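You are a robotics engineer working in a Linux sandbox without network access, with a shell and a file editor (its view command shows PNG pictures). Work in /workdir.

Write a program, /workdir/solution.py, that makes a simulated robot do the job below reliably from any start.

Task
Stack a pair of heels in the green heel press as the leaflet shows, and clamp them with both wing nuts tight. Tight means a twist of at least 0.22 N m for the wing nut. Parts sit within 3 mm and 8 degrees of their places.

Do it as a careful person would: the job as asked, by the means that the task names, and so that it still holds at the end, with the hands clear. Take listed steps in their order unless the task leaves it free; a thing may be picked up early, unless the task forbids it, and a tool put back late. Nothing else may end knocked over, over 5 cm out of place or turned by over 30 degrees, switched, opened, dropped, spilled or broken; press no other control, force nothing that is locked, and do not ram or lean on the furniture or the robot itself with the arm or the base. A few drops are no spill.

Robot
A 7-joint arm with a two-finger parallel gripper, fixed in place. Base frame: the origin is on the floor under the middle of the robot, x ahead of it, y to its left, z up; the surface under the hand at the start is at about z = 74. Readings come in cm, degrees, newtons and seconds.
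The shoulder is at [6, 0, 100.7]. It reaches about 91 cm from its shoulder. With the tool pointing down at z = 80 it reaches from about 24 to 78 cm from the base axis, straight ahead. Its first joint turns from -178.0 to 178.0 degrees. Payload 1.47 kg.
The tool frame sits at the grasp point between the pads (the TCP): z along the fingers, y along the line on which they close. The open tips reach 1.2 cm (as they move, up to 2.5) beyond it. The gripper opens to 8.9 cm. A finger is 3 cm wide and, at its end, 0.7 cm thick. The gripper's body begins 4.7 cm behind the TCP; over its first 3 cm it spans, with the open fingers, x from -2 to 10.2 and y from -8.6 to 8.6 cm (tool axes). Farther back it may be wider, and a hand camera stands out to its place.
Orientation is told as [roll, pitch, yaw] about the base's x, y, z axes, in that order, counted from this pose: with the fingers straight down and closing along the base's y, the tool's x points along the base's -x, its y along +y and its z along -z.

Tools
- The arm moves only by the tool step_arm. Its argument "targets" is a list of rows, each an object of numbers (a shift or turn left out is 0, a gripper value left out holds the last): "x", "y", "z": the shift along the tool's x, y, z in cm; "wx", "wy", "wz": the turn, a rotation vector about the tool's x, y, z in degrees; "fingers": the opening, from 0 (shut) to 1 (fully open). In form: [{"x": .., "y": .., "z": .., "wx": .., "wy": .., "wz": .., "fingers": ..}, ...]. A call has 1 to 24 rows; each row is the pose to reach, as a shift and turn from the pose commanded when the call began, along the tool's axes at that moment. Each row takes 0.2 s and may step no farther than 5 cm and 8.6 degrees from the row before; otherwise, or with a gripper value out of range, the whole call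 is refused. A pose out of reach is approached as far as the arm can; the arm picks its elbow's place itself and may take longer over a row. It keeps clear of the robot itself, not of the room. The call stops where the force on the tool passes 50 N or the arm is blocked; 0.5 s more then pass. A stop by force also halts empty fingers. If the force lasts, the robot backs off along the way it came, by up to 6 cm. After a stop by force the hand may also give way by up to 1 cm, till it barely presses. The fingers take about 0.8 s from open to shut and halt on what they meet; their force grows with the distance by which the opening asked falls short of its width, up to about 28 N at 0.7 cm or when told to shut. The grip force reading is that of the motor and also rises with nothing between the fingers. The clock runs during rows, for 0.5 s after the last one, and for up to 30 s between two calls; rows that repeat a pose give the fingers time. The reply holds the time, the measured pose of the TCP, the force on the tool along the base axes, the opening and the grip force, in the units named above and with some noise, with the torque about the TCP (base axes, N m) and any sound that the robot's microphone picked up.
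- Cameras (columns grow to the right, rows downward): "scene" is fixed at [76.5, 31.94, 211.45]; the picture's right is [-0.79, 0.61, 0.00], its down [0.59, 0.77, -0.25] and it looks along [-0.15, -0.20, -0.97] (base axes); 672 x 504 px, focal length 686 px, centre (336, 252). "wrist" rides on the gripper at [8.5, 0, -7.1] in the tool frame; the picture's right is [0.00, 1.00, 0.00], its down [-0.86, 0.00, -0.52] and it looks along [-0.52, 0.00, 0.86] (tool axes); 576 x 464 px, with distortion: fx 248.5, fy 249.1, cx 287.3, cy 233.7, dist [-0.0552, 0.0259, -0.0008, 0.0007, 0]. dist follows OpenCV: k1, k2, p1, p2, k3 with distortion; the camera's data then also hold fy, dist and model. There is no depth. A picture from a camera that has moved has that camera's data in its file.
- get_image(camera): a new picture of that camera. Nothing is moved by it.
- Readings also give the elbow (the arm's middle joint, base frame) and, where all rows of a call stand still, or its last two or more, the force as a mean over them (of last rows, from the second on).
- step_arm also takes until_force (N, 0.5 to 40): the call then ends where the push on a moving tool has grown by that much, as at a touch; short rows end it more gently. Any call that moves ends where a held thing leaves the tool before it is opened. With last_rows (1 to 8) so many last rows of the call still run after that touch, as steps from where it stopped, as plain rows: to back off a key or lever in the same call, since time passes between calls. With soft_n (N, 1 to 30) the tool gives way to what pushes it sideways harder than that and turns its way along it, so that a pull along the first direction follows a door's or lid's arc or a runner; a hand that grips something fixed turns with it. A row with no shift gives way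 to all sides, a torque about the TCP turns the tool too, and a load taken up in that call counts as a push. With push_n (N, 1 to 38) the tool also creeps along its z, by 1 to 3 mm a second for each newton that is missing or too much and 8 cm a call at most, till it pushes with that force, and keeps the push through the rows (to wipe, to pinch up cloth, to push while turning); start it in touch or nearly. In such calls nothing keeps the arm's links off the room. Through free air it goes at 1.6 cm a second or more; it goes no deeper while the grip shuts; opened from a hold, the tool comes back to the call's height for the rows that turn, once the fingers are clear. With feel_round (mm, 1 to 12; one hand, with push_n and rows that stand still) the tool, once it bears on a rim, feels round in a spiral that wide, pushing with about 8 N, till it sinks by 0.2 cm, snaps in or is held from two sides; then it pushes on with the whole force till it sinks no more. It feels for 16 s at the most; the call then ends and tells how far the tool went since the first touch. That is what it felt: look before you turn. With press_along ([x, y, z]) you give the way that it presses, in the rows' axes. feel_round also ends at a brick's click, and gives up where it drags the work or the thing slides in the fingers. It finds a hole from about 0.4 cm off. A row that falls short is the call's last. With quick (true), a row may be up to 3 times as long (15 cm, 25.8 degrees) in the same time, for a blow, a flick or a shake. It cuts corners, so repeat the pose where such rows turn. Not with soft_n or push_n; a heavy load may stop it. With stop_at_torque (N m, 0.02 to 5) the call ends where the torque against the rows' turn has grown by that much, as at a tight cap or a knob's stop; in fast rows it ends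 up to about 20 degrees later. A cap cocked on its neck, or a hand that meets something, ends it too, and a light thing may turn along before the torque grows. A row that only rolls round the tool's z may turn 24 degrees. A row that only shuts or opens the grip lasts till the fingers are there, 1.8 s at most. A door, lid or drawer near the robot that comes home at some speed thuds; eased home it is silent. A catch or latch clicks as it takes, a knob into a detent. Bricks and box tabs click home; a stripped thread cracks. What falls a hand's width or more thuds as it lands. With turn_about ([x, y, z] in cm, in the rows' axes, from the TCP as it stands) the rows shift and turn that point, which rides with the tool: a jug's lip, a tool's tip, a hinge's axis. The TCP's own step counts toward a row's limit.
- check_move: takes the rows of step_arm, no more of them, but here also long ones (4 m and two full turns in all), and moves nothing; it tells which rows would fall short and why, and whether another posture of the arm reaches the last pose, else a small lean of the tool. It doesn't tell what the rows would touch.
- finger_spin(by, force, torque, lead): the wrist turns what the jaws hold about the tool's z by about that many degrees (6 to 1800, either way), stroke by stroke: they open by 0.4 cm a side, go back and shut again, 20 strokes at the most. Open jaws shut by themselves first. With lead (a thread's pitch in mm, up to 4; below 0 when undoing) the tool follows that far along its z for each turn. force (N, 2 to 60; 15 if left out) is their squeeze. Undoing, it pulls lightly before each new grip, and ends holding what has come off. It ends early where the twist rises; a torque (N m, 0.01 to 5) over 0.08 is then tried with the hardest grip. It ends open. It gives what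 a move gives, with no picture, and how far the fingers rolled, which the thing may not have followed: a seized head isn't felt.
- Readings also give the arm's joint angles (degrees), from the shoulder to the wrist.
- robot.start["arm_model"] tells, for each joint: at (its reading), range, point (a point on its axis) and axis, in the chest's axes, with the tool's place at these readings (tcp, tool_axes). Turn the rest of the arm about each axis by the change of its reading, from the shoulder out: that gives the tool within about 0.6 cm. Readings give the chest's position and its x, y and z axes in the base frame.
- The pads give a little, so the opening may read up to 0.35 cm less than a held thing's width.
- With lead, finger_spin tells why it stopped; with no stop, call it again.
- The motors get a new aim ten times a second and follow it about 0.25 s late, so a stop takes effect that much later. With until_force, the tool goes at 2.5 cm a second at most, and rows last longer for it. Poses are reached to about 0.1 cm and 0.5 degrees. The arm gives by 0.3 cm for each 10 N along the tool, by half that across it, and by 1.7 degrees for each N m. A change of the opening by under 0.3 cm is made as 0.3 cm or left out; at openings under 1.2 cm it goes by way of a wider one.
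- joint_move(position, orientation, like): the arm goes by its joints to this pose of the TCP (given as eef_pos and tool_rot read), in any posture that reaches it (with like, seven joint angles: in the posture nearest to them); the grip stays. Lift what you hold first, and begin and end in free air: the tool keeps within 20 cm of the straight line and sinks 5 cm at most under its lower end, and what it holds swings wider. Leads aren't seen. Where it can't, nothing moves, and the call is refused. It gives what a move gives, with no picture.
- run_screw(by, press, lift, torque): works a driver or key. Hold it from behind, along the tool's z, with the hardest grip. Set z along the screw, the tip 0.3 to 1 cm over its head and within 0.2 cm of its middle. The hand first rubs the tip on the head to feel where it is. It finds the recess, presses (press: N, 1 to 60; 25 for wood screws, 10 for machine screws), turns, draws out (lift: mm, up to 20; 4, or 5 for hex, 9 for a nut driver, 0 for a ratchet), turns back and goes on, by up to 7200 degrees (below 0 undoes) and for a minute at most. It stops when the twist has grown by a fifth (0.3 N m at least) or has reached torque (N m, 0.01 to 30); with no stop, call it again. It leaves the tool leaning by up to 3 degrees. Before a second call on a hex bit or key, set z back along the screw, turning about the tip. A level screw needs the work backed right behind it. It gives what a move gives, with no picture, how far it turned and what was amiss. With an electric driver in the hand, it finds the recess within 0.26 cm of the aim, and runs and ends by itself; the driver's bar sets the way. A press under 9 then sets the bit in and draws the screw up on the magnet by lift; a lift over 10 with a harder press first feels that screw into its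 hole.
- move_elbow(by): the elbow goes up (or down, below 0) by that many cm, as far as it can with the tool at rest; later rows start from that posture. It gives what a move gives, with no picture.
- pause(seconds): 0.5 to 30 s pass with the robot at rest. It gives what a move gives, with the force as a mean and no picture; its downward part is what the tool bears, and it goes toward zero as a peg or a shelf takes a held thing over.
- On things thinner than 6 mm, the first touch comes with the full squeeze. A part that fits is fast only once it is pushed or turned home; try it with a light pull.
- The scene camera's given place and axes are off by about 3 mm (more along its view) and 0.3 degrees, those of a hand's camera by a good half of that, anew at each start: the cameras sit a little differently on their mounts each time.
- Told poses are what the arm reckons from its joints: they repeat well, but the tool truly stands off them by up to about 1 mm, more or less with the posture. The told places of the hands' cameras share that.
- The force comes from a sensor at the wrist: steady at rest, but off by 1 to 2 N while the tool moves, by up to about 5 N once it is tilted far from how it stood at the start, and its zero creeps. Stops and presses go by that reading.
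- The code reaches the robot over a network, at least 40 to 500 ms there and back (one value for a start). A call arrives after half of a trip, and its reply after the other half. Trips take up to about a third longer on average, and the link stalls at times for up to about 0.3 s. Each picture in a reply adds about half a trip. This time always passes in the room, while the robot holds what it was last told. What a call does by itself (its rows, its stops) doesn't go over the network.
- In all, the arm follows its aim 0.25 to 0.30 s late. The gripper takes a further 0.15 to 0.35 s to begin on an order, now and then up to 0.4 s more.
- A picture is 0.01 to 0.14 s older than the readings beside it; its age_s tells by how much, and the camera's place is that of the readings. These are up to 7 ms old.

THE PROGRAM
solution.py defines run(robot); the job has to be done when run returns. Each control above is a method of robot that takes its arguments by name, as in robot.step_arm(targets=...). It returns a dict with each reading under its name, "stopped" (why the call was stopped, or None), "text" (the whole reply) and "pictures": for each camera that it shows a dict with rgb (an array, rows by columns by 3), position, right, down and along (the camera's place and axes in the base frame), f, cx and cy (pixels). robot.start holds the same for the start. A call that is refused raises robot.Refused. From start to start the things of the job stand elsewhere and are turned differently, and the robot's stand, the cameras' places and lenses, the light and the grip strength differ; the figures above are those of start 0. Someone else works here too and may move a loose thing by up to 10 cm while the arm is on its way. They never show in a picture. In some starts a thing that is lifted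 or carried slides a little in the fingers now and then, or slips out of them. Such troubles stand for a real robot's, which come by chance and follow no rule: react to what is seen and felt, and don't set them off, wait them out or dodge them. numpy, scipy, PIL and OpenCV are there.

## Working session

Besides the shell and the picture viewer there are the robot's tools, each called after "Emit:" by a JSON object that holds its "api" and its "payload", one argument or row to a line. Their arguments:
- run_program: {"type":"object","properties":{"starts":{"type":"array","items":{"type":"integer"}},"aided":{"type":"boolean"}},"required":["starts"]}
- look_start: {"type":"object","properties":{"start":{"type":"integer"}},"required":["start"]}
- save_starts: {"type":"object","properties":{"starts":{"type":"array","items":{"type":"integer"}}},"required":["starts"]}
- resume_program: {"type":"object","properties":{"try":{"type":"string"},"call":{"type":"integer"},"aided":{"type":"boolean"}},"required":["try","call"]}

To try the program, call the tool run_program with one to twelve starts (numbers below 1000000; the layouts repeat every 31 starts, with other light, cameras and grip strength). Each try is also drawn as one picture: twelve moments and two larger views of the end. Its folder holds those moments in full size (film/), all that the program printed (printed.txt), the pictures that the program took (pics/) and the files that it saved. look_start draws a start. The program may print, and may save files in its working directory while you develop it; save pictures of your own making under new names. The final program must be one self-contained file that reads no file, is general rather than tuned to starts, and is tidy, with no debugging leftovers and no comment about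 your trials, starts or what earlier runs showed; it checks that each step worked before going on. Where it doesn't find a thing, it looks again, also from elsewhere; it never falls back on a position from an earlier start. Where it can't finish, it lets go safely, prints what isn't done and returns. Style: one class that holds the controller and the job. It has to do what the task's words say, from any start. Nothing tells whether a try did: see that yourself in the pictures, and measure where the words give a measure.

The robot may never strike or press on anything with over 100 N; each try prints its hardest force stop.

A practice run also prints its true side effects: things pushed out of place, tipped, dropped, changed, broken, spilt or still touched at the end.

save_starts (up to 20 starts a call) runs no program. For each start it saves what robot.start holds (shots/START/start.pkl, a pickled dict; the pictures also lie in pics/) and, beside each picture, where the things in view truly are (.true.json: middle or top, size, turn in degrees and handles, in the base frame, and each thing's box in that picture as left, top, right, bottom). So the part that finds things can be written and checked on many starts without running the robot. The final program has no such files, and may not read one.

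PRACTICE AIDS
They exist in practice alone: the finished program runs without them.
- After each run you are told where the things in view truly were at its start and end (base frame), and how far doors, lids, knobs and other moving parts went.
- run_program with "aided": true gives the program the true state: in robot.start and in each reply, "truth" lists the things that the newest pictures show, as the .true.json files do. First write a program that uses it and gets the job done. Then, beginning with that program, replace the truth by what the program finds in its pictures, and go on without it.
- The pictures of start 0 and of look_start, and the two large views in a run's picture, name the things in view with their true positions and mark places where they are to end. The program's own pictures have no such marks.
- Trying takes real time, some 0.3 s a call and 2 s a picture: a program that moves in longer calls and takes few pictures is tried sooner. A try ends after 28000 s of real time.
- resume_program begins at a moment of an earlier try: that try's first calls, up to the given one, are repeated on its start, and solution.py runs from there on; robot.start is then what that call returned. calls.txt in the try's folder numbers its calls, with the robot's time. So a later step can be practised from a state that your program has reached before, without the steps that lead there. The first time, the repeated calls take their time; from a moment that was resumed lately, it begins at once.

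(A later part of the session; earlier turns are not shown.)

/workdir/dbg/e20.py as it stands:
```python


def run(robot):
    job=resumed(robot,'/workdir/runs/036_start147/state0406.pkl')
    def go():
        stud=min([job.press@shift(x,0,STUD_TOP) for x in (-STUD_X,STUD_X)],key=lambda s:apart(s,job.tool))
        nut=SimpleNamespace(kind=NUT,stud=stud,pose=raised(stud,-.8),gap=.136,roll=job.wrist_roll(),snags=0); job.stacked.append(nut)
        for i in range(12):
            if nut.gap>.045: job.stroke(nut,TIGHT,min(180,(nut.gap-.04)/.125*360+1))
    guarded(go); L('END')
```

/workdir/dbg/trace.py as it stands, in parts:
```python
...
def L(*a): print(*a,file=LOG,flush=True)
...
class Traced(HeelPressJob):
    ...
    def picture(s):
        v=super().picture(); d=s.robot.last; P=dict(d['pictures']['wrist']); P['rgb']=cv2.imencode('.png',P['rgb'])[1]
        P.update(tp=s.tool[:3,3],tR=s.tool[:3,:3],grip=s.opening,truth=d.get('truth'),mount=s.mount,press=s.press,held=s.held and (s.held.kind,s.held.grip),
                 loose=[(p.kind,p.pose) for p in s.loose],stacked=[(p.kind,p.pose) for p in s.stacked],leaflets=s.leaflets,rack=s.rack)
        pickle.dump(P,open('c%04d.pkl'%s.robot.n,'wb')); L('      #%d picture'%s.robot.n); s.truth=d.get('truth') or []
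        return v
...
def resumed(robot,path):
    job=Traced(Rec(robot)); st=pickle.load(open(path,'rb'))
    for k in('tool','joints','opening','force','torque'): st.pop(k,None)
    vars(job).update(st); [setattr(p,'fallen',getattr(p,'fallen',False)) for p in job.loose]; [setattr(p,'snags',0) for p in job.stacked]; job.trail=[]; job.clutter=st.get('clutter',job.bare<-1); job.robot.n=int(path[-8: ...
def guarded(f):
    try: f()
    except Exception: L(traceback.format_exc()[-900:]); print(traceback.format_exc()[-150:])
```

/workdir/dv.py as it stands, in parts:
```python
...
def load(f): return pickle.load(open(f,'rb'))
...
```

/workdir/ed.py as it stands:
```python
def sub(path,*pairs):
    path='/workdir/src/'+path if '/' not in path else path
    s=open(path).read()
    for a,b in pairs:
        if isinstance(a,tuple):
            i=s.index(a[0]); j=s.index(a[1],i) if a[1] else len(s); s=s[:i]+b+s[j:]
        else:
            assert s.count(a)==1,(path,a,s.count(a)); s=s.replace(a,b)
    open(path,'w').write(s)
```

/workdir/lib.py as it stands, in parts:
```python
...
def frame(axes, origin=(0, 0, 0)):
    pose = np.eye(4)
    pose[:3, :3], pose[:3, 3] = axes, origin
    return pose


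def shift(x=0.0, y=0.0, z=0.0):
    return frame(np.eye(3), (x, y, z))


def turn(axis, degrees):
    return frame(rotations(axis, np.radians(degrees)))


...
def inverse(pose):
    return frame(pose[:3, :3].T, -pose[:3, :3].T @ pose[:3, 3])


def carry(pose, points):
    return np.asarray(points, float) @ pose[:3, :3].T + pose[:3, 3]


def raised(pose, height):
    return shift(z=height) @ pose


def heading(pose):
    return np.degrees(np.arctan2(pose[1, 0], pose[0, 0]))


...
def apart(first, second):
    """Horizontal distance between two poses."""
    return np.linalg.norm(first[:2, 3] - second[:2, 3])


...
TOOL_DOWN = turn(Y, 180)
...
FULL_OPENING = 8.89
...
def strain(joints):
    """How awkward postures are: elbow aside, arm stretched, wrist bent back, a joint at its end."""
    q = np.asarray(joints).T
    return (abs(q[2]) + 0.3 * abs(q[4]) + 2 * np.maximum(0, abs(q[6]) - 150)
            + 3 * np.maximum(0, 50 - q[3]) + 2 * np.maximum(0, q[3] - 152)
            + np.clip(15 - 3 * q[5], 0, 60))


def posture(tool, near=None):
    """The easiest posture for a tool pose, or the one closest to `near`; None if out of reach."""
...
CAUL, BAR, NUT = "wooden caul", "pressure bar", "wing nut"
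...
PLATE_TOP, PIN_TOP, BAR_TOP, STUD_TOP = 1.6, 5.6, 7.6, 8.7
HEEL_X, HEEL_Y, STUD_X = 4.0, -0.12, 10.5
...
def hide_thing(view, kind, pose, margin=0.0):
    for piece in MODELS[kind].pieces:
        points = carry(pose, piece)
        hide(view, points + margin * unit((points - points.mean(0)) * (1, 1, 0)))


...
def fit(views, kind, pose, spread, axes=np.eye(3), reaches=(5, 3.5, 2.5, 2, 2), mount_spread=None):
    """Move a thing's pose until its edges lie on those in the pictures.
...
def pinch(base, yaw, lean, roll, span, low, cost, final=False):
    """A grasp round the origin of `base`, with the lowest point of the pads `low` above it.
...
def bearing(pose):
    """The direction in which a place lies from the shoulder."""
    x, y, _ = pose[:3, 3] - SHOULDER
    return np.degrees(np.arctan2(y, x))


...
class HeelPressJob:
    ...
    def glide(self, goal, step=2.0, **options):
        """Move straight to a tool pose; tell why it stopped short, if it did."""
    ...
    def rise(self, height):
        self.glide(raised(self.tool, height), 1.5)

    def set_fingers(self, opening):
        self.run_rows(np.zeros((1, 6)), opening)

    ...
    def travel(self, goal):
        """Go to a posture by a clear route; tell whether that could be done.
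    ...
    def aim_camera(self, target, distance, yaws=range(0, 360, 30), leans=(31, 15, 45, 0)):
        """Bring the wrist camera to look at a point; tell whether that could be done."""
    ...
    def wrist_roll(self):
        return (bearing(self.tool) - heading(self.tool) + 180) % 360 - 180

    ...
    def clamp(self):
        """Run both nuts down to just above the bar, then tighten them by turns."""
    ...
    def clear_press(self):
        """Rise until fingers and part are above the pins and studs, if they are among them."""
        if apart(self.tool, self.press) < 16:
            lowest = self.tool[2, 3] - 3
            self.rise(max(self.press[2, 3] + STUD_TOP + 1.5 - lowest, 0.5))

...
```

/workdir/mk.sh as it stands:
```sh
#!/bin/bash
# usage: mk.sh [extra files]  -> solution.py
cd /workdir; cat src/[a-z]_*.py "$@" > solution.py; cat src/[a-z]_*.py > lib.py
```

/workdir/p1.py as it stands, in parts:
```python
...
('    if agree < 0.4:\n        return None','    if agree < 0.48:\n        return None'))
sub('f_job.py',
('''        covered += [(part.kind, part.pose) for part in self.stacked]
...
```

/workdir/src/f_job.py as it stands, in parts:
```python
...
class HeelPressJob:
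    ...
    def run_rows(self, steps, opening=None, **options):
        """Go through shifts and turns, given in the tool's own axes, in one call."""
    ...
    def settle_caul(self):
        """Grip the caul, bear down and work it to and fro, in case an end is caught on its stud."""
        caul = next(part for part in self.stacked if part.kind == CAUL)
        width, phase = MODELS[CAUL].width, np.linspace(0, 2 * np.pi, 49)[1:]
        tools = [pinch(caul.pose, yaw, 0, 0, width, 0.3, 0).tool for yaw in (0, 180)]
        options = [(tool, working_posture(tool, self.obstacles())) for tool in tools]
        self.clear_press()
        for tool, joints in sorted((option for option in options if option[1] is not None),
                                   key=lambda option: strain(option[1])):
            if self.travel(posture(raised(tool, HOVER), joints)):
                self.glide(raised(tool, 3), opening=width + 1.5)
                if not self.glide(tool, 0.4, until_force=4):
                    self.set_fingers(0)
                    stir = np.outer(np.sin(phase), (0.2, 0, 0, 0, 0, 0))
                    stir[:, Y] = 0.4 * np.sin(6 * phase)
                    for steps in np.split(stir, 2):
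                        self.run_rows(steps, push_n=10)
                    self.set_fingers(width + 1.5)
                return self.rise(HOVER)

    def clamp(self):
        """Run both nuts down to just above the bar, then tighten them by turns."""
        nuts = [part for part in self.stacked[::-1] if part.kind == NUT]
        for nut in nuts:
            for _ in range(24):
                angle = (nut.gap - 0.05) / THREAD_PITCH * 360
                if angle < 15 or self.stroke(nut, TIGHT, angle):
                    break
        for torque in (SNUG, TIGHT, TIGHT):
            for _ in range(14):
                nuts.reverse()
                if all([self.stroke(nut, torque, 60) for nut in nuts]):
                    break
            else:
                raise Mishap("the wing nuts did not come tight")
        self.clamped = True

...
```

```bash
cd /workdir && grep "stroke\|push_n\|Error\|END" runs/045_start147/log.txt | cut -c1-200 | head -50
```

```text
      #428 step (24, {}) {'push_n': 10} t1014 [3.43, -47.24, 82.4] [-0.1, 0.0, 90.0] F[0.8, 2.5, 8.8] T[0.2, 0.07, -0.04] w3.60 
      #429 step (24, {}) {'push_n': 10} t1019 [3.42, -47.23, 82.4] [-0.2, 0.2, 90.0] F[1.2, 3.6, 10.9] T[0.13, 0.06, -0.08] w3.60 
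  stroke x3 T0.42 gap 0.136->0.199 False
  stroke x3 T0.42 gap 0.199->0.179 False
      #462 step (24, {}) {'push_n': 10} t1107 [3.37, -47.17, 82.42] [-0.1, 0.0, 89.9] F[0.9, 4.7, 10.2] T[0.24, 0.01, -0.01] w3.60 
      #463 step (24, {}) {'push_n': 10} t1112 [3.37, -47.16, 82.42] [-0.1, 0.2, 89.9] F[1.2, 4.8, 10.3] T[0.14, 0.02, -0.02] w3.60 
  stroke x3 T0.42 gap 0.179->0.200 False
  stroke x3 T0.42 gap 0.200->0.178 False
      #496 step (24, {}) {'push_n': 10} t1200 [3.43, -47.22, 82.4] [0.0, -0.4, 90.0] F[0.2, 4.7, 10.2] T[0.23, 0.01, -0.02] w3.60 
      #497 step (24, {}) {'push_n': 10} t1206 [3.42, -47.22, 82.4] [0.0, -0.2, 90.1] F[0.9, 2.5, 9.2] T[0.16, 0.02, -0.03] w3.60 
  stroke x3 T0.42 gap 0.178->0.200 False
  stroke x3 T0.42 gap 0.200->0.179 False
      #530 step (24, {}) {'push_n': 10} t1293 [3.43, -47.25, 82.43] [-0.1, -0.2, 90.0] F[0.4, 5.1, 10.0] T[0.25, 0.05, -0.02] w3.60 
      #531 step (24, {}) {'push_n': 10} t1299 [3.43, -47.24, 82.42] [-0.2, 0.0, 90.0] F[0.6, 5.9, 12.1] T[0.17, 0.04, -0.01] w3.60 
  stroke x3 T0.42 gap 0.179->0.200 False
  stroke x3 T0.42 gap 0.200->0.179 False
      #564 step (24, {}) {'push_n': 10} t1387 [3.41, -47.13, 82.43] [0.2, -0.2, 89.9] F[0.0, 3.7, 8.4] T[0.24, 0.03, -0.03] w3.60 
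      #565 step (24, {}) {'push_n': 10} t1392 [3.41, -47.13, 82.42] [0.2, 0.0, 89.9] F[-0.1, 4.6, 10.4] T[0.17, 0.05, -0.01] w3.60 
  stroke x3 T0.42 gap 0.179->0.200 False
  stroke x3 T0.42 gap 0.200->0.179 False
      #598 step (24, {}) {'push_n': 10} t1477 [3.39, -47.17, 82.45] [-0.4, -0.3, 89.7] F[0.0, 3.7, 8.7] T[0.2, 0.04, 0.07] w3.60 
      #599 step (24, {}) {'push_n': 10} t1483 [3.41, -47.16, 82.44] [-0.2, 0.0, 89.7] F[-0.2, 4.5, 10.6] T[0.15, -0.08, 0.01] w3.60 
  stroke x3 T0.42 gap 0.179->0.200 False
  stroke x3 T0.42 gap 0.200->0.179 False
END
```

```bash
cd /workdir && cat > dbg/e24.py <<'EOF'


def run(robot):
    job=resumed(robot,'/workdir/runs/036_start147/state0320.pkl')
    def go():
        R=turn(Z,heading(job.press))[:3,:3]; seat=job.press@shift(z=5.6); h=heading(job.press)
        tool=min([pinch(seat,y,0,0,3.6,.3,0).tool for y in(0,180)],key=lambda t:strain(posture(t)))
        def meas(tag):
            job.set_fingers(FULL_OPENING); job.clear_press(); vs=[]
            for yaw in (h+90,h-90):
                job.aim_camera(carry(job.press,(0,0,6.5)),20,(yaw,),(-30,)); vs.append(job.picture())
            out=[]
            for kind,z in((BAR,6.8),(CAUL,5.6)):
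                s=job.press@shift(z=z); p=fit(vs,kind,s,(.2,.2,.2,1,1,1),R,reaches=(4,3,2,2,1.5,1.5))
                out.append(np.round(carry(inverse(s)@p,[(-10.5,0,0),(10.5,0,0)])-[(-10.5,0,0),(10.5,0,0)],2).tolist())
                [hide_thing(v,BAR,p,.15) for v in vs]
            L('M',tag,'bar',out[0],'caul',out[1])
        def grip():
            job.travel(posture(raised(tool,7))); job.glide(raised(tool,3),opening=5.1); job.glide(tool,.4); job.set_fingers(0)
        def rd(tag): L('   ',tag,'pos',R.T@(job.tool[:3,3]-tool[:3,3]),'F',R.T@job.force,'T',R.T@job.torque)
        meas('asis')
        grip(); rd('gripped')
        for d in [(0,y) for y in(.15,.3,.45,0,-.15,-.3,-.45,0)]+[(x,0) for x in(.2,.4,0,-.2,-.4,0)]:
            job.glide(shift(*R@np.r_[d,0])@tool,.1); rd(d)
        meas('swept')
        grip(); job.glide(raised(tool,.6),.1); rd('lifted'); job.glide(tool,.1); rd('down')
        meas('lifted')
    guarded(go); L('END')
EOF
./mk.sh dbg/trace.py dbg/e24.py
```

```text
(no output)
```

Emit:
{"api": "resume_program", "payload": {
  "try": "036_start147",
  "call": 320
}}

```text
start 147: the program ran to its end; ended at 662 s after 42 calls; force stops 0; side effects: none; picture: runs/046_start147/film.png
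truly, at the start (base frame, cm): dark lift middle [11.6, -73.4, 74.4], turned -148.0 degrees; dark lift middle [-7.4, -26.1, 74.4], turned -56.0 degrees; pale lift middle [12.3, -34.4, 74.4], turned 81.0 degrees; pale lift middle [13.1, -45.3, 74.4], turned 3.0 degrees; oxblood lift middle [25.1, -24.6, 74.4], turned -91.0 degrees; oxblood lift middle [-5.4, -64.8, 74.4], turned -29.0 degrees; tan lift middle [28.8, -49.5, 74.4], turned 131.0 degrees; tan lift middle [29.6, -41.2, 74.4], turned -25.0 degrees; rubber top piece middle [15.7, -58.8, 74.4], turned -28.0 degrees; rubber top piece middle [1.4, -26.4, 74.4], turned 128.0 degrees; wooden caul middle [7.4, -29.0, 75.4], turned 127.0 degrees; pressure bar middle [-11.8, -50.3, 75.6], turned 88.0 degrees; wing nut middle [2.0, -76.6, 74.8], turned 95.0 degrees; wing nut middle [-16.2, -20.4, 74.8], turned 61.0 degrees; leaflet middle [-24.6, -47.0, 87.3], turned 90.0 degrees; bar rest middle [-8.5, -50.4, 74.6], turned 88.0 degrees
truly, at the end (base frame, cm): dark lift middle [3.0, -43.0, 76.0], turned 90.0 degrees; dark lift middle [3.0, -51.0, 76.0], turned 89.0 degrees; pale lift middle [3.1, -43.0, 76.8], turned 90.0 degrees; pale lift middle [3.2, -51.0, 76.8], turned 89.0 degrees; oxblood lift middle [3.3, -43.0, 77.6], turned 90.0 degrees; oxblood lift middle [3.3, -51.0, 77.6], turned 89.0 degrees; tan lift middle [3.5, -43.1, 78.4], turned 90.0 degrees; tan lift middle [3.5, -51.0, 78.4], turned 89.0 degrees; rubber top piece middle [3.5, -43.0, 79.2], turned 90.0 degrees; rubber top piece middle [3.5, -51.0, 79.2], turned 89.0 degrees; wooden caul middle [3.4, -47.1, 80.2], turned 90.0 degrees; pressure bar middle [3.5, -47.1, 81.2], turned 90.0 degrees; wing nut middle [2.0, -76.6, 74.8], turned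 95.0 degrees; wing nut middle [-16.2, -20.4, 74.8], turned 61.0 degrees; bar rest middle [-8.5, -50.4, 74.6], turned 88.0 degrees; leaflet middle [-24.6, -47.0, 87.3], turned 90.0 degrees
```

```bash
cd /workdir && grep -v "#.* \(join\|step\)" runs/046_start147/log.txt | cut -c1-200; sed -n 1,45p runs/045_start147/log.txt | cut -c1-170 | grep -v "join"
```

```text
      #324 picture
      #326 picture
M asis bar [[0.05, 0.13, 0.05], [0.05, 0.07, -0.11]] caul [[-0.04, -0.05, 0.11], [-0.04, 0.05, -0.1]]
    gripped pos [-0.02 -0.04  0.08] F [-0.2  0.1  0. ] T [ 0.   -0.08  0.  ]
    (0, 0.15) pos [-0.04  0.01  0.08] F [ 0.9 -2.   2.5] T [ 0.03 -0.05  0.1 ]
    (0, 0.3) pos [-0.06  0.06  0.06] F [ 1.61 -6.8   4.3 ] T [-0.05 -0.03  0.03]
    (0, 0.45) pos [-0.07  0.05  0.06] F [ -0.89 -11.6    3.  ] T [-0.13  0.06 -0.03]
    (0, 0) pos [-0.06  0.05  0.05] F [ -0.79 -11.5    2.9 ] T [-0.13  0.04 -0.02]
    (0, -0.15) pos [-0.06  0.05  0.05] F [-2.99 -9.1   3.4 ] T [-0.09 -0.02  0.04]
    (0, -0.3) pos [-0.03  0.04  0.05] F [-2.7 -3.1  3.6] T [-0.    0.06  0.34]
    (0, -0.45) pos [ 0.02 -0.04  0.02] F [-1.6  2.2  5.5] T [ 0.04 -0.03  0.25]
    (0, 0) pos [ 0.02 -0.02  0.02] F [-0.9  0.8  5.5] T [ 0.12  0.05 -0.1 ]
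    (0.2, 0) pos [ 0.07 -0.03  0.02] F [-5.1  -0.01  4.6 ] T [ 0.13 -0.15 -0.01]
    (0.4, 0) pos [ 0.09 -0.06  0.05] F [-12.     1.29   0.1 ] T [0.01 0.14 0.06]
    (0, 0) pos [ 0.08 -0.06  0.04] F [-8.   -0.01  3.1 ] T [0.07 0.37 0.03]
    (-0.2, 0) pos [ 0.07 -0.05  0.03] F [-3.2 -1.   5.8] T [0.04 0.27 0.01]
    (-0.4, 0) pos [-0.02  0.   -0.  ] F [ 5.7  -1.59  9.8 ] T [0.04 0.03 0.  ]
    (0, 0) pos [-0.02  0.02 -0.  ] F [ 5.3  -1.59 10.  ] T [ 0.05 -0.26  0.  ]
      #348 picture
      #350 picture
M swept bar [[0.03, 0.07, -0.05], [0.03, 0.02, -0.07]] caul [[-0.05, 0.06, -0.03], [-0.05, 0.05, -0.05]]
    lifted pos [-0.03  0.02  0.47] F [ 0.1  0.  -3.8] T [0.01 0.01 0.  ]
    down pos [-0.02 -0.02  0.05] F [-0.2 -1.2 -3.4] T [ 0.02 -0.01 -0.12]
      #360 picture
      #362 picture
M lifted bar [[-0.03, 0.04, -0.03], [-0.03, 0.05, -0.07]] caul [[-0.02, 0.06, -0.01], [-0.02, -0.13, 0.12]]
END
      #407 step (1, {})  t953 [3.45, -57.66, 84.63] [0.1, -0.1, 44.4] F[0.2, 0.0, -0.2] T[0.01, 0.05, 0.01] w5.76 
      #408 step (2, {'x': 0.05, 'y': 0.04, 'wx': 0.1, 'wy': 0.1, 'wz': 0.05})  t954 [3.36, -57.69, 84.62] [0.1, -0.1, 44.4] F[0.1, -0.1, -0.3] T[0.02, 0.02, 0.01] w5.76 
      #409 step (1, {'fingers': 0.0})  t956 [3.35, -57.68, 84.62] [0.2, -0.1, 44.4] F[0.1, 0.1, -0.2] T[0.03, 0.05, 0.03] w1.68 
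      #410 step (6, {'wz': 67.03}) {'stop_at_torque': 0.09} t957 [3.35, -57.66, 84.61] [0.2, -0.1, 34.0] F[0.4, 0.3, -0.4] T[0.03, 0.08, 0.07] w1.60 stopped in row 3: the
      #411 step (23, {'wz': 16.0}) {'stop_at_torque': np.float64(0.36)} t965 [3.37, -57.62, 84.61] [0.0, -0.2, 18.2] F[0.5, 0.7, 0.3] T[0.02, 0.06, 0.18] w1.68 
      #412 step (23, {'wz': 16.0}) {'stop_at_torque': np.float64(0.25)} t970 [3.26, -57.6, 84.61] [0.4, 0.0, 1.9] F[0.0, 3.2, 0.7] T[0.05, 0.06, 0.06] w1.68 
      #413 step (3, {'wz': 24.62}) {'stop_at_torque': 0.09} t971 [3.24, -57.55, 84.62] [0.4, 0.0, -12.2] F[0.1, 0.2, -0.3] T[0.07, 0.07, -0.16] w1.63 stopped in row 3: th
      #414 step (23, {'wz': 16.0}) {'stop_at_torque': np.float64(0.59)} t978 [3.35, -57.58, 84.6] [0.6, 0.0, -25.3] F[1.7, -0.1, -0.1] T[0.06, 0.03, 0.2] w1.60 stopped in
      #415 step (1, {'fingers': 0.65})  t980 [3.38, -57.56, 84.61] [0.6, 0.0, -25.4] F[0.2, -0.3, -0.2] T[0.05, 0.04, 0.0] w5.76 
      #416 step (1, {'wz': -10.13})  t982 [3.4, -57.53, 84.59] [0.7, 0.1, -15.5] F[0.4, -0.1, -0.1] T[0.04, 0.08, 0.01] w5.76 
      #417 step (2, {'x': -0.03, 'y': -0.13, 'z': -0.04, 'wx': 0.7, 'wy': -0.1, 'wz': -0.24})  t983 [3.38, -57.7, 84.62] [0.0, -0.2, -15.1] F[0.4, -0.3, -0.3] T[0.06, 0.0
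      #418 step (1, {'fingers': 0.0})  t984 [3.38, -57.58, 84.59] [0.2, -0.2, -15.1] F[1.0, 3.7, 0.5] T[0.01, 0.07, -0.02] w1.68 
      #419 step (19, {'wz': -129.66})  t989 [3.47, -57.69, 84.62] [-0.2, 0.0, 114.5] F[2.5, 1.4, -0.3] T[0.02, 0.07, -0.03] w1.60 
      #420 step (18, {'wz': -122.84})  t993 [3.5, -57.48, 84.63] [0.1, 0.2, -122.6] F[3.4, 6.3, 1.7] T[0.25, -0.05, -0.03] w1.60 
      #421 step (1, {'fingers': 0.65})  t996 [3.45, -57.5, 84.64] [0.1, 0.2, -122.5] F[0.5, 0.0, -0.4] T[0.02, 0.08, 0.01] w5.76 
      #422 step (3, {'z': -2.57})  t997 [3.37, -57.7, 87.21] [0.1, 0.2, -122.5] F[0.5, -0.2, -0.6] T[0.03, 0.08, -0.01] w5.76 
      #425 step (3, {'x': 0.02, 'y': -0.04, 'z': 3.98, 'wx': -0.2, 'wy': -0.1, 'wz': -0.14, 'fingers': 0.57})  t1004 [3.44, -47.2, 85.44] [0.4, -0.1, 89.9] F[0.2, -0.1, -
      #426 step (9, {'x': -0.03, 'z': 3.04, 'wx': 0.4, 'wy': 0.1, 'wz': -0.04}) {'until_force': 4} t1006 [3.39, -47.17, 82.4] [-0.1, -0.3, 89.9] F[0.5, -0.3, -0.3] T[0.06
      #427 step (1, {'fingers': 0.0})  t1008 [3.42, -47.19, 82.45] [-0.2, 0.0, 90.1] F[0.3, -0.3, 0.4] T[0.02, 0.05, 0.0] w3.60 
      #428 step (24, {}) {'push_n': 10} t1014 [3.43, -47.24, 82.4] [-0.1, 0.0, 90.0] F[0.8, 2.5, 8.8] T[0.2, 0.07, -0.04] w3.60 
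      #429 step (24, {}) {'push_n': 10} t1019 [3.42, -47.23, 82.4] [-0.2, 0.2, 90.0] F[1.2, 3.6, 10.9] T[0.13, 0.06, -0.08] w3.60 
      #430 step (1, {'fingers': 0.57})  t1021 [3.42, -47.22, 82.4] [-0.2, 0.3, 90.0] F[0.5, -0.2, -0.4] T[0.04, 0.08, 0.0] w5.12 
      #431 step (6, {'x': 0.04, 'y': -0.02, 'z': -7.0})  t1023 [3.4, -47.25, 88.85] [-0.2, 0.3, 90.0] F[0.3, -0.2, -0.5] T[0.03, 0.05, 0.0] w5.12 
  stroke x3 T0.42 gap 0.136->0.199 False
      #432 step (2, {'z': -0.5})  t1024 [3.4, -47.23, 89.29] [-0.2, 0.3, 90.0] F[0.3, -0.2, -0.6] T[0.04, 0.05, 0.0] w5.12 
      #433 step (1, {'fingers': 0.65})  t1026 [3.4, -47.24, 89.29] [-0.1, -0.2, 90.0] F[0.3, -0.1, -0.5] T[0.03, 0.06, 0.0] w5.80 
      #435 step (12, {'y': 0.06, 'z': 5.21, 'wx': -0.2, 'wy': 0.1}) {'until_force': 5} t1030 [3.32, -57.64, 84.94] [0.1, 0.3, 47.4] F[0.2, -0.1, -0.4] T[0.03, 0.04, 0.01]
      #436 step (2, {'x': -0.03, 'y': -0.07, 'z': 0.31, 'wx': 0.1, 'wy': -0.3, 'wz': 0.1})  t1032 [3.41, -57.67, 84.65] [0.2, -0.4, 47.4] F[0.4, -0.3, -0.2] T[0.06, 0.07,
      #437 step (1, {'fingers': 0.0})  t1033 [3.39, -57.64, 84.63] [0.3, -0.4, 47.4] F[-0.1, 0.6, -0.1] T[0.08, 0.09, 0.02] w1.68 
      #438 step (6, {'wz': 69.99}) {'stop_at_torque': 0.09} t1036 [3.38, -57.55, 84.62] [0.4, 0.0, -22.9] F[0.0, 3.0, 1.1] T[0.05, 0.09, 0.04] w1.68 
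      #439 step (1, {'fingers': 0.65})  t1038 [3.42, -57.7, 84.65] [0.4, 0.1, -22.6] F[0.4, -0.1, -0.4] T[0.04, 0.06, 0.0] w5.80 
  stroke x3 T0.42 gap 0.199->0.179 False
      #440 step (9, {'wz': -189.75})  t1040 [3.36, -57.63, 84.57] [-0.4, 0.0, 167.2] F[0.1, -0.1, -0.3] T[0.04, 0.02, 0.0] w5.80 
      #441 step (2, {'x': 0.04, 'y': 0.03, 'z': -0.06, 'wx': -0.4, 'wz': 0.08})  t1042 [3.42, -57.73, 84.72] [0.1, 0.2, 167.0] F[0.4, -0.1, -0.4] T[0.04, 0.06, 0.0] w5.80
      #442 step (1, {'fingers': 0.0})  t1043 [3.46, -57.59, 84.68] [-0.2, 0.2, 167.0] F[1.0, 3.6, 0.9] T[0.1, 0.04, -0.03] w1.60 
      #443 step (16, {'wz': 189.53}) {'stop_at_torque': 0.09} t1046 [3.41, -57.6, 84.64] [-0.1, -0.1, 47.1] F[0.6, 0.5, -0.2] T[0.09, 0.06, -0.06] w1.60 stopped in row 11
      #444 step (23, {'wz': 16.0}) {'stop_at_torque': np.float64(0.48)} t1052 [3.41, -57.61, 84.65] [-0.1, -0.2, 31.6] F[0.4, -0.6, -0.3] T[0.06, 0.06, 0.18] w1.60 
      #445 step (23, {'wz': 16.0}) {'stop_at_torque': np.float64(0.24)} t1058 [3.44, -57.58, 84.65] [-0.1, -0.2, 15.6] F[0.3, 0.1, -0.2] T[0.08, 0.06, 0.16] w1.68 
      #446 step (23, {'wz': 16.0}) {'stop_at_torque': np.float64(0.26)} t1063 [3.42, -57.58, 84.65] [-0.2, -0.3, -0.7] F[0.3, -0.2, -0.2] T[0.07, 0.05, 0.04] w1.68 
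      #447 step (2, {'wz': 21.87}) {'stop_at_torque': 0.09} t1064 [3.38, -57.57, 84.64] [0.1, -0.2, -13.6] F[-0.2, -0.3, -0.3] T[0.07, 0.03, -0.2] w1.63 stopped in row 2:
      #448 step (23, {'wz': 16.0}) {'stop_at_torque': np.float64(0.62)} t1072 [3.45, -57.58, 84.64] [-0.1, -0.2, -26.9] F[0.2, -0.2, -0.2] T[0.04, 0.07, 0.2] w1.60 stoppe
      #449 step (1, {'fingers': 0.65})  t1073 [3.45, -57.58, 84.64] [-0.1, -0.2, -27.0] F[0.2, -0.1, -0.1] T[0.02, 0.04, 0.0] w5.80 
```

```bash
cd /workdir && python3 - <<'EOF'
from ed import sub
sub('f_job.py',
('(0.2, 0, 0, 0, 0, 0)','(0.4, 0, 0, 0, 0, 0)'),('0.4 * np.sin(6 * phase)','0.6 * np.sin(4 * phase)'),('self.run_rows(steps, push_n=10)','self.run_rows(steps, push_n=2)'))
EOF
./mk.sh dbg/trace.py dbg/e20.py
```

```text
(no output)
```

Emit:
{"api": "resume_program", "payload": {
  "try": "036_start147",
  "call": 485
}}

```text
start 147: the program ran to its end; ended at 1075 s after 48 calls; force stops 0; side effects: none; picture: runs/047_start147/film.png
truly, at the start (base frame, cm): dark lift middle [11.6, -73.4, 74.4], turned -148.0 degrees; dark lift middle [-7.4, -26.1, 74.4], turned -56.0 degrees; pale lift middle [12.3, -34.4, 74.4], turned 81.0 degrees; pale lift middle [13.1, -45.3, 74.4], turned 3.0 degrees; oxblood lift middle [25.1, -24.6, 74.4], turned -91.0 degrees; oxblood lift middle [-5.4, -64.8, 74.4], turned -29.0 degrees; tan lift middle [28.8, -49.5, 74.4], turned 131.0 degrees; tan lift middle [29.6, -41.2, 74.4], turned -25.0 degrees; rubber top piece middle [15.7, -58.8, 74.4], turned -28.0 degrees; rubber top piece middle [1.4, -26.4, 74.4], turned 128.0 degrees; wooden caul middle [7.4, -29.0, 75.4], turned 127.0 degrees; pressure bar middle [-11.8, -50.3, 75.6], turned 88.0 degrees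; wing nut middle [2.0, -76.6, 74.8], turned 95.0 degrees; wing nut middle [-16.2, -20.4, 74.8], turned 61.0 degrees; leaflet middle [-24.6, -47.0, 87.3], turned 90.0 degrees; bar rest middle [-8.5, -50.4, 74.6], turned 88.0 degrees
truly, at the end (base frame, cm): dark lift middle [3.0, -43.0, 76.0], turned 90.0 degrees; dark lift middle [3.0, -51.0, 76.0], turned 89.0 degrees; pale lift middle [3.2, -51.0, 76.8], turned 89.0 degrees; oxblood lift middle [3.3, -42.9, 77.6], turned 90.0 degrees; oxblood lift middle [3.3, -51.0, 77.6], turned 89.0 degrees; tan lift middle [3.5, -51.0, 78.4], turned 89.0 degrees; rubber top piece middle [3.6, -43.0, 79.2], turned 90.0 degrees; rubber top piece middle [3.5, -51.0, 79.2], turned 89.0 degrees; wooden caul middle [3.5, -46.9, 80.2], turned 90.0 degrees; pressure bar middle [3.5, -46.9, 81.2], turned 90.0 degrees; wing nut middle [3.5, -57.5, 82.7], turned -83.0 degrees; wing nut middle [3.5, -36.5, 83.4], turned 1.0 degrees; bar rest middle [-8.5, -50.4, 74.6], turned 88.0 degrees; leaflet middle [-24.6, -47.0, 87.3], turned 90.0 degrees; right toe half middle [15.8, -85.9, 76.2], turned 90.0 degrees; left toe half middle [-12.3, -85.9, 76.2], turned 90.0 degrees
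```

```bash
cd /workdir && grep "stroke\|push_n\|Error\|END" runs/047_start147/log.txt | cut -c1-200 | head -50; for r in 027_start65 027_start88; do grep -c REFUSED runs/$r/log.txt; grep -n "FETCH wing" runs/$r/log.txt; grep -B9 -m1 "stroke.*True" runs/$r/log.txt | cut -c1-170; done
```

```text
      #428 step (24, {}) {'push_n': 2} t1012 [3.5, -47.25, 82.44] [-0.1, 0.1, 90.0] F[1.7, 0.0, 3.6] T[0.11, 0.05, -0.05] w3.60 
      #429 step (24, {}) {'push_n': 2} t1018 [3.5, -47.12, 82.43] [-0.1, 0.2, 90.1] F[2.0, 0.4, 2.3] T[0.06, 0.03, -0.01] w3.60 
  stroke x3 T0.42 gap 0.136->0.200 False
  stroke x3 T0.42 gap 0.200->0.179 False
  stroke x3 T0.42 gap 0.179->0.116 False
  stroke x3 T0.42 gap 0.116->0.054 False
  stroke x3 T0.42 gap 0.054->0.040 False
END
0
374:FETCH wing nut at call 305 cpu 84
397:FETCH wing nut at call 324 cpu 89
422:FETCH wing nut at call 345 cpu 97
448:FETCH wing nut at call 367 cpu 103
474:FETCH wing nut at call 389 cpu 110
508:FETCH wing nut at call 416 cpu 116
540:FETCH wing nut at call 444 cpu 121
      #565 step (1, {'fingers': 0.65})  t1209 [62.44, -1.57, 84.74] [-0.1, -0.2, 68.7] F[0.0, -0.5, 0.4] T[0.06, -0.01, -0.01] w5.76 
  stroke x63 T0.42 gap 0.241->0.179 False
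      #566 step (9, {'wz': -189.36})  t1212 [62.47, -1.48, 84.74] [0.0, -0.1, -101.8] F[0.1, -0.2, 0.6] T[0.04, 0.01, -0.02] w5.76 
      #567 step (2, {'x': -0.07, 'y': 0.06, 'wy': 0.1, 'wz': 0.13})  t1213 [62.52, -1.67, 84.77] [0.0, -0.1, -102.1] F[0.1, -0.5, 0.5] T[0.06, 0.02, -0.01] w5.76 
      #568 step (1, {'fingers': 0.0})  t1215 [62.49, -1.65, 84.76] [-0.1, -0.1, -102.1] F[-0.6, -0.3, 0.6] T[0.06, 0.06, -0.02] w1.68 
      #569 step (16, {'wz': 189.57}) {'stop_at_torque': 0.09} t1220 [62.45, -1.32, 84.7] [0.0, -0.4, 98.2] F[-0.7, -0.1, 0.4] T[0.03, -0.02, -0.05] w1.60 stopped in row 1
      #570 step (23, {'wz': 16.1}) {'stop_at_torque': np.float64(0.45999999999999996)} t1226 [62.48, -1.33, 84.7] [-0.1, -0.4, 83.0] F[-0.1, -0.5, 0.5] T[0.03, -0.02, 0.2
      #571 step (23, {'wz': 16.1}) {'stop_at_torque': np.float64(0.18999999999999997)} t1230 [62.49, -1.35, 84.7] [-0.1, -0.3, 77.5] F[0.6, -1.1, 0.3] T[0.07, -0.08, 0.18
      #572 step (1, {'fingers': 0.65})  t1232 [62.48, -1.34, 84.69] [-0.2, -0.3, 77.3] F[-0.2, -0.4, 0.7] T[0.06, -0.03, 0.0] w5.76 
  stroke x63 T0.42 gap 0.179->0.120 True
4
422:FETCH wing nut at call 351 cpu 96
445:FETCH wing nut at call 370 cpu 101
472:FETCH wing nut at call 392 cpu 105
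492:FETCH wing nut at call 408 cpu 109
518:FETCH wing nut at call 430 cpu 112
542:FETCH wing nut at call 450 cpu 117
      #579 step (23, {'wz': 16.1}) {'stop_at_torque': np.float64(0.61)} t1136 [46.54, 3.45, 84.6] [0.4, 0.3, 73.1] F[0.6, 0.4, 0.5] T[-0.15, 0.13, 0.52] w1.63 
      #580 step (1, {'fingers': 0.65})  t1137 [46.55, 3.44, 84.6] [0.4, 0.3, 71.9] F[0.4, 1.1, 0.1] T[-0.16, 0.06, 0.02] w5.81 
  stroke x47 T0.42 gap 0.178->0.115 False
      #581 step (9, {'wz': -191.18})  t1140 [46.52, 3.4, 84.59] [0.0, -0.1, -96.7] F[0.1, 0.7, 0.1] T[-0.1, 0.03, 0.01] w5.81 
      #582 step (2, {'x': 0.22, 'y': 0.06, 'z': -0.07, 'wy': 0.1, 'wz': -0.02})  t1140 [46.64, 3.64, 84.59] [0.0, -0.1, -96.9] F[0.3, 0.6, 0.1] T[-0.08, 0.04, 0.02] w5.81
      #583 step (1, {'fingers': 0.0})  t1142 [46.55, 3.64, 84.61] [-0.1, -0.1, -96.9] F[-1.9, 0.9, 0.1] T[-0.07, 0.06, 0.01] w1.63 
      #584 step (16, {'wz': 187.97}) {'stop_at_torque': 0.09} t1143 [46.57, 3.61, 84.6] [-0.2, -0.1, -106.9] F[-0.7, 2.0, 0.1] T[-0.12, 0.01, -0.15] w1.63 stopped in row 
      #585 step (23, {'wz': 16.1}) {'stop_at_torque': np.float64(0.59)} t1147 [46.53, 3.54, 84.6] [0.1, 0.0, -114.4] F[0.4, 0.7, 0.2] T[-0.08, 0.02, 0.26] w1.63 stopped i
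      #586 step (1, {'fingers': 0.65})  t1149 [46.53, 3.53, 84.6] [0.1, 0.0, -114.6] F[0.5, 1.0, 0.2] T[-0.14, 0.08, 0.03] w5.77 
  stroke x47 T0.42 gap 0.115->0.113 True
```

```bash
cd /workdir && sed -i 's/            for _ in range(24):\n                angle/X/' src/f_job.py && python3 - <<'EOF'
from ed import sub
sub('f_job.py',('''            for _ in range(24):
                angle''','''            for _ in range(40):
                angle'''))
EOF
grep -B2 "stroke x42 T0.42 gap 0.116->0.054" runs/027_start65/log.txt | cut -c1-200; python3 -c "
import pickle,lib
st=pickle.load(open('runs/027_start65/state0444.pkl','rb')); print([(p.kind,{k:v for k,v in vars(p).items() if k in('gap','roll')}) for p in st['stacked']]); print(st['stacked'][-1].stud[:3,3], st.keys())"
```

```text
      #521 step (16, {'wz': 189.27}) {'stop_at_torque': 0.09} t1095 [41.51, -1.45, 84.59] [-0.1, -0.4, 67.6] F[1.7, 2.6, 0.2] T[0.03, 0.01, 0.02] w1.60 
      #522 step (1, {'fingers': 0.65})  t1097 [41.53, -1.51, 84.65] [-0.1, 0.1, 67.8] F[-0.2, -0.2, 0.0] T[0.02, -0.02, -0.01] w5.80 
  stroke x42 T0.42 gap 0.116->0.054 False
[('dark lift', {}), ('dark lift', {}), ('pale lift', {}), ('pale lift', {}), ('oxblood lift', {}), ('oxblood lift', {}), ('tan lift', {}), ('tan lift', {}), ('rubber top piece', {}), ('rubber top piece', {}), ('wooden caul', {}), ('pressure bar', {}), ('wing nut', {'gap': 0.6814583333333329, 'roll': np.float64(89.77358255643753)})]
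[62.51066351 -1.55715655 82.83530074] dict_keys(['mount', 'chance', 'press', 'rack', 'held', 'leaflets', 'loose', 'stacked', 'bad_grasps', 'trail', 'falls', 'bare', 'clutter', 'tool', 'joints', 'opening', 'force', 'torque'])
```

```bash
cd /workdir && cat > dbg/e25.py <<'EOF'


def run(robot):
    job=resumed(robot,'/workdir/runs/027_start65/state0444.pkl')
    def go():
        b=job.stacked[-1]; b.gap=.179; b.roll=job.wrist_roll()-10; b.pose=raised(b.stud,-.8)
        stud=max([job.press@shift(x,0,STUD_TOP) for x in (-STUD_X,STUD_X)],key=lambda s:apart(s,job.tool))
        tool=frame(Rotation.from_euler('z',67.7,degrees=True).as_matrix(),(41.5,-1.5,84.6))@TOOL_DOWN
        roll=(bearing(tool)-heading(tool)+180)%360-180; L('roll',roll)
        job.stacked.append(SimpleNamespace(kind=NUT,stud=stud,pose=raised(stud,-.8),gap=.054,roll=roll-10,snags=0))
        job.clamped=False; job.clamp(); job.rise(15)
    guarded(go); L('END')
EOF
./mk.sh dbg/trace.py dbg/e25.py
```

```text
(no output)
```

Emit:
{"api": "resume_program", "payload": {
  "try": "027_start65",
  "call": 565
}}

```text
start 65: the program ran to its end; ended at 1526 s after 129 calls; force stops 0; side effects: none; picture: runs/048_start65/film.png
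truly, at the start (base frame, cm): dark lift middle [71.4, 3.4, 74.4], turned 124.0 degrees; dark lift middle [26.8, -12.4, 74.4], turned 24.0 degrees; pale lift middle [42.7, 16.4, 74.4], turned 175.0 degrees; pale lift middle [76.4, -7.7, 74.4], turned 50.0 degrees; oxblood lift middle [30.6, 0.1, 74.4], turned -149.0 degrees; oxblood lift middle [36.2, 8.5, 74.4], turned 99.0 degrees; tan lift middle [62.7, 8.8, 74.4], turned 100.0 degrees; tan lift middle [39.1, 26.5, 74.4], turned -3.0 degrees; rubber top piece middle [78.1, 12.2, 74.4], turned -107.0 degrees; rubber top piece middle [54.3, 7.2, 74.4], turned 134.0 degrees; wooden caul middle [57.9, 19.9, 75.0], turned 132.0 degrees; pressure bar middle [52.0, -17.3, 75.6], turned 180.0 degrees; wing nut middle [65.6, -11.2, 74.8], turned -51.0 degrees; wing nut middle [40.1, -10.4, 74.8], turned 69.0 degrees; leaflet middle [52.0, -29.6, 87.3], turned 180.0 degrees; bar rest middle [52.0, -14.0, 74.6], turned 180.0 degrees
truly, at the end (base frame, cm): dark lift middle [48.0, -2.1, 76.0], turned 180.0 degrees; dark lift middle [56.1, -2.0, 76.0], turned -180.0 degrees; pale lift middle [56.1, -1.9, 76.8], turned -180.0 degrees; pale lift middle [48.0, -1.8, 76.8], turned 180.0 degrees; oxblood lift middle [48.0, -1.7, 77.6], turned 180.0 degrees; oxblood lift middle [56.0, -1.7, 77.6], turned -180.0 degrees; tan lift middle [56.0, -1.5, 78.4], turned -180.0 degrees; tan lift middle [48.0, -1.5, 78.4], turned 180.0 degrees; rubber top piece middle [56.0, -1.4, 79.2], turned -180.0 degrees; rubber top piece middle [48.0, -1.4, 79.2], turned 179.0 degrees; wooden caul middle [51.9, -1.5, 80.2], turned 180.0 degrees; pressure bar middle [51.9, -1.5, 81.2], turned 180.0 degrees; wing nut middle [62.5, -1.5, 82.7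], turned 124.0 degrees; wing nut middle [41.5, -1.5, 82.7], turned 118.0 degrees; bar rest middle [52.0, -14.0, 74.6], turned 180.0 degrees; leaflet middle [52.0, -29.6, 87.3], turned 180.0 degrees
```

```bash
cd /workdir && grep "^roll\|stroke\|push_n\|Error\|END" runs/048_start65/log.txt | cut -c1-200 | head -50
```

```text
roll 109.88049078334365
      #464 step (24, {}) {'push_n': 2} t1266 [52.04, -1.46, 82.61] [-0.1, -0.4, -179.9] F[1.3, 1.0, 2.6] T[0.05, 0.18, -0.05] w3.60 
      #465 step (24, {}) {'push_n': 2} t1271 [51.9, -1.45, 82.58] [-0.1, -0.1, -179.9] F[-2.2, 1.2, 3.6] T[0.06, -0.11, 0.0] w3.60 
  stroke x63 T0.42 gap 0.179->0.200 False
  stroke x63 T0.42 gap 0.200->0.179 False
  stroke x63 T0.42 gap 0.179->0.116 False
  stroke x63 T0.42 gap 0.116->0.054 False
  stroke x63 T0.20 gap 0.054->0.033 False
  stroke x42 T0.20 gap 0.054->0.033 False
  stroke x42 T0.20 gap 0.033->0.017 True
  stroke x63 T0.20 gap 0.033->0.027 True
  stroke x63 T0.42 gap 0.027->0.004 False
  stroke x42 T0.42 gap 0.017->0.002 True
  stroke x42 T0.42 gap 0.002->0.002 True
  stroke x63 T0.42 gap 0.004->0.004 True
  stroke x63 T0.42 gap 0.004->0.004 True
  stroke x42 T0.42 gap 0.002->0.002 True
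END
```

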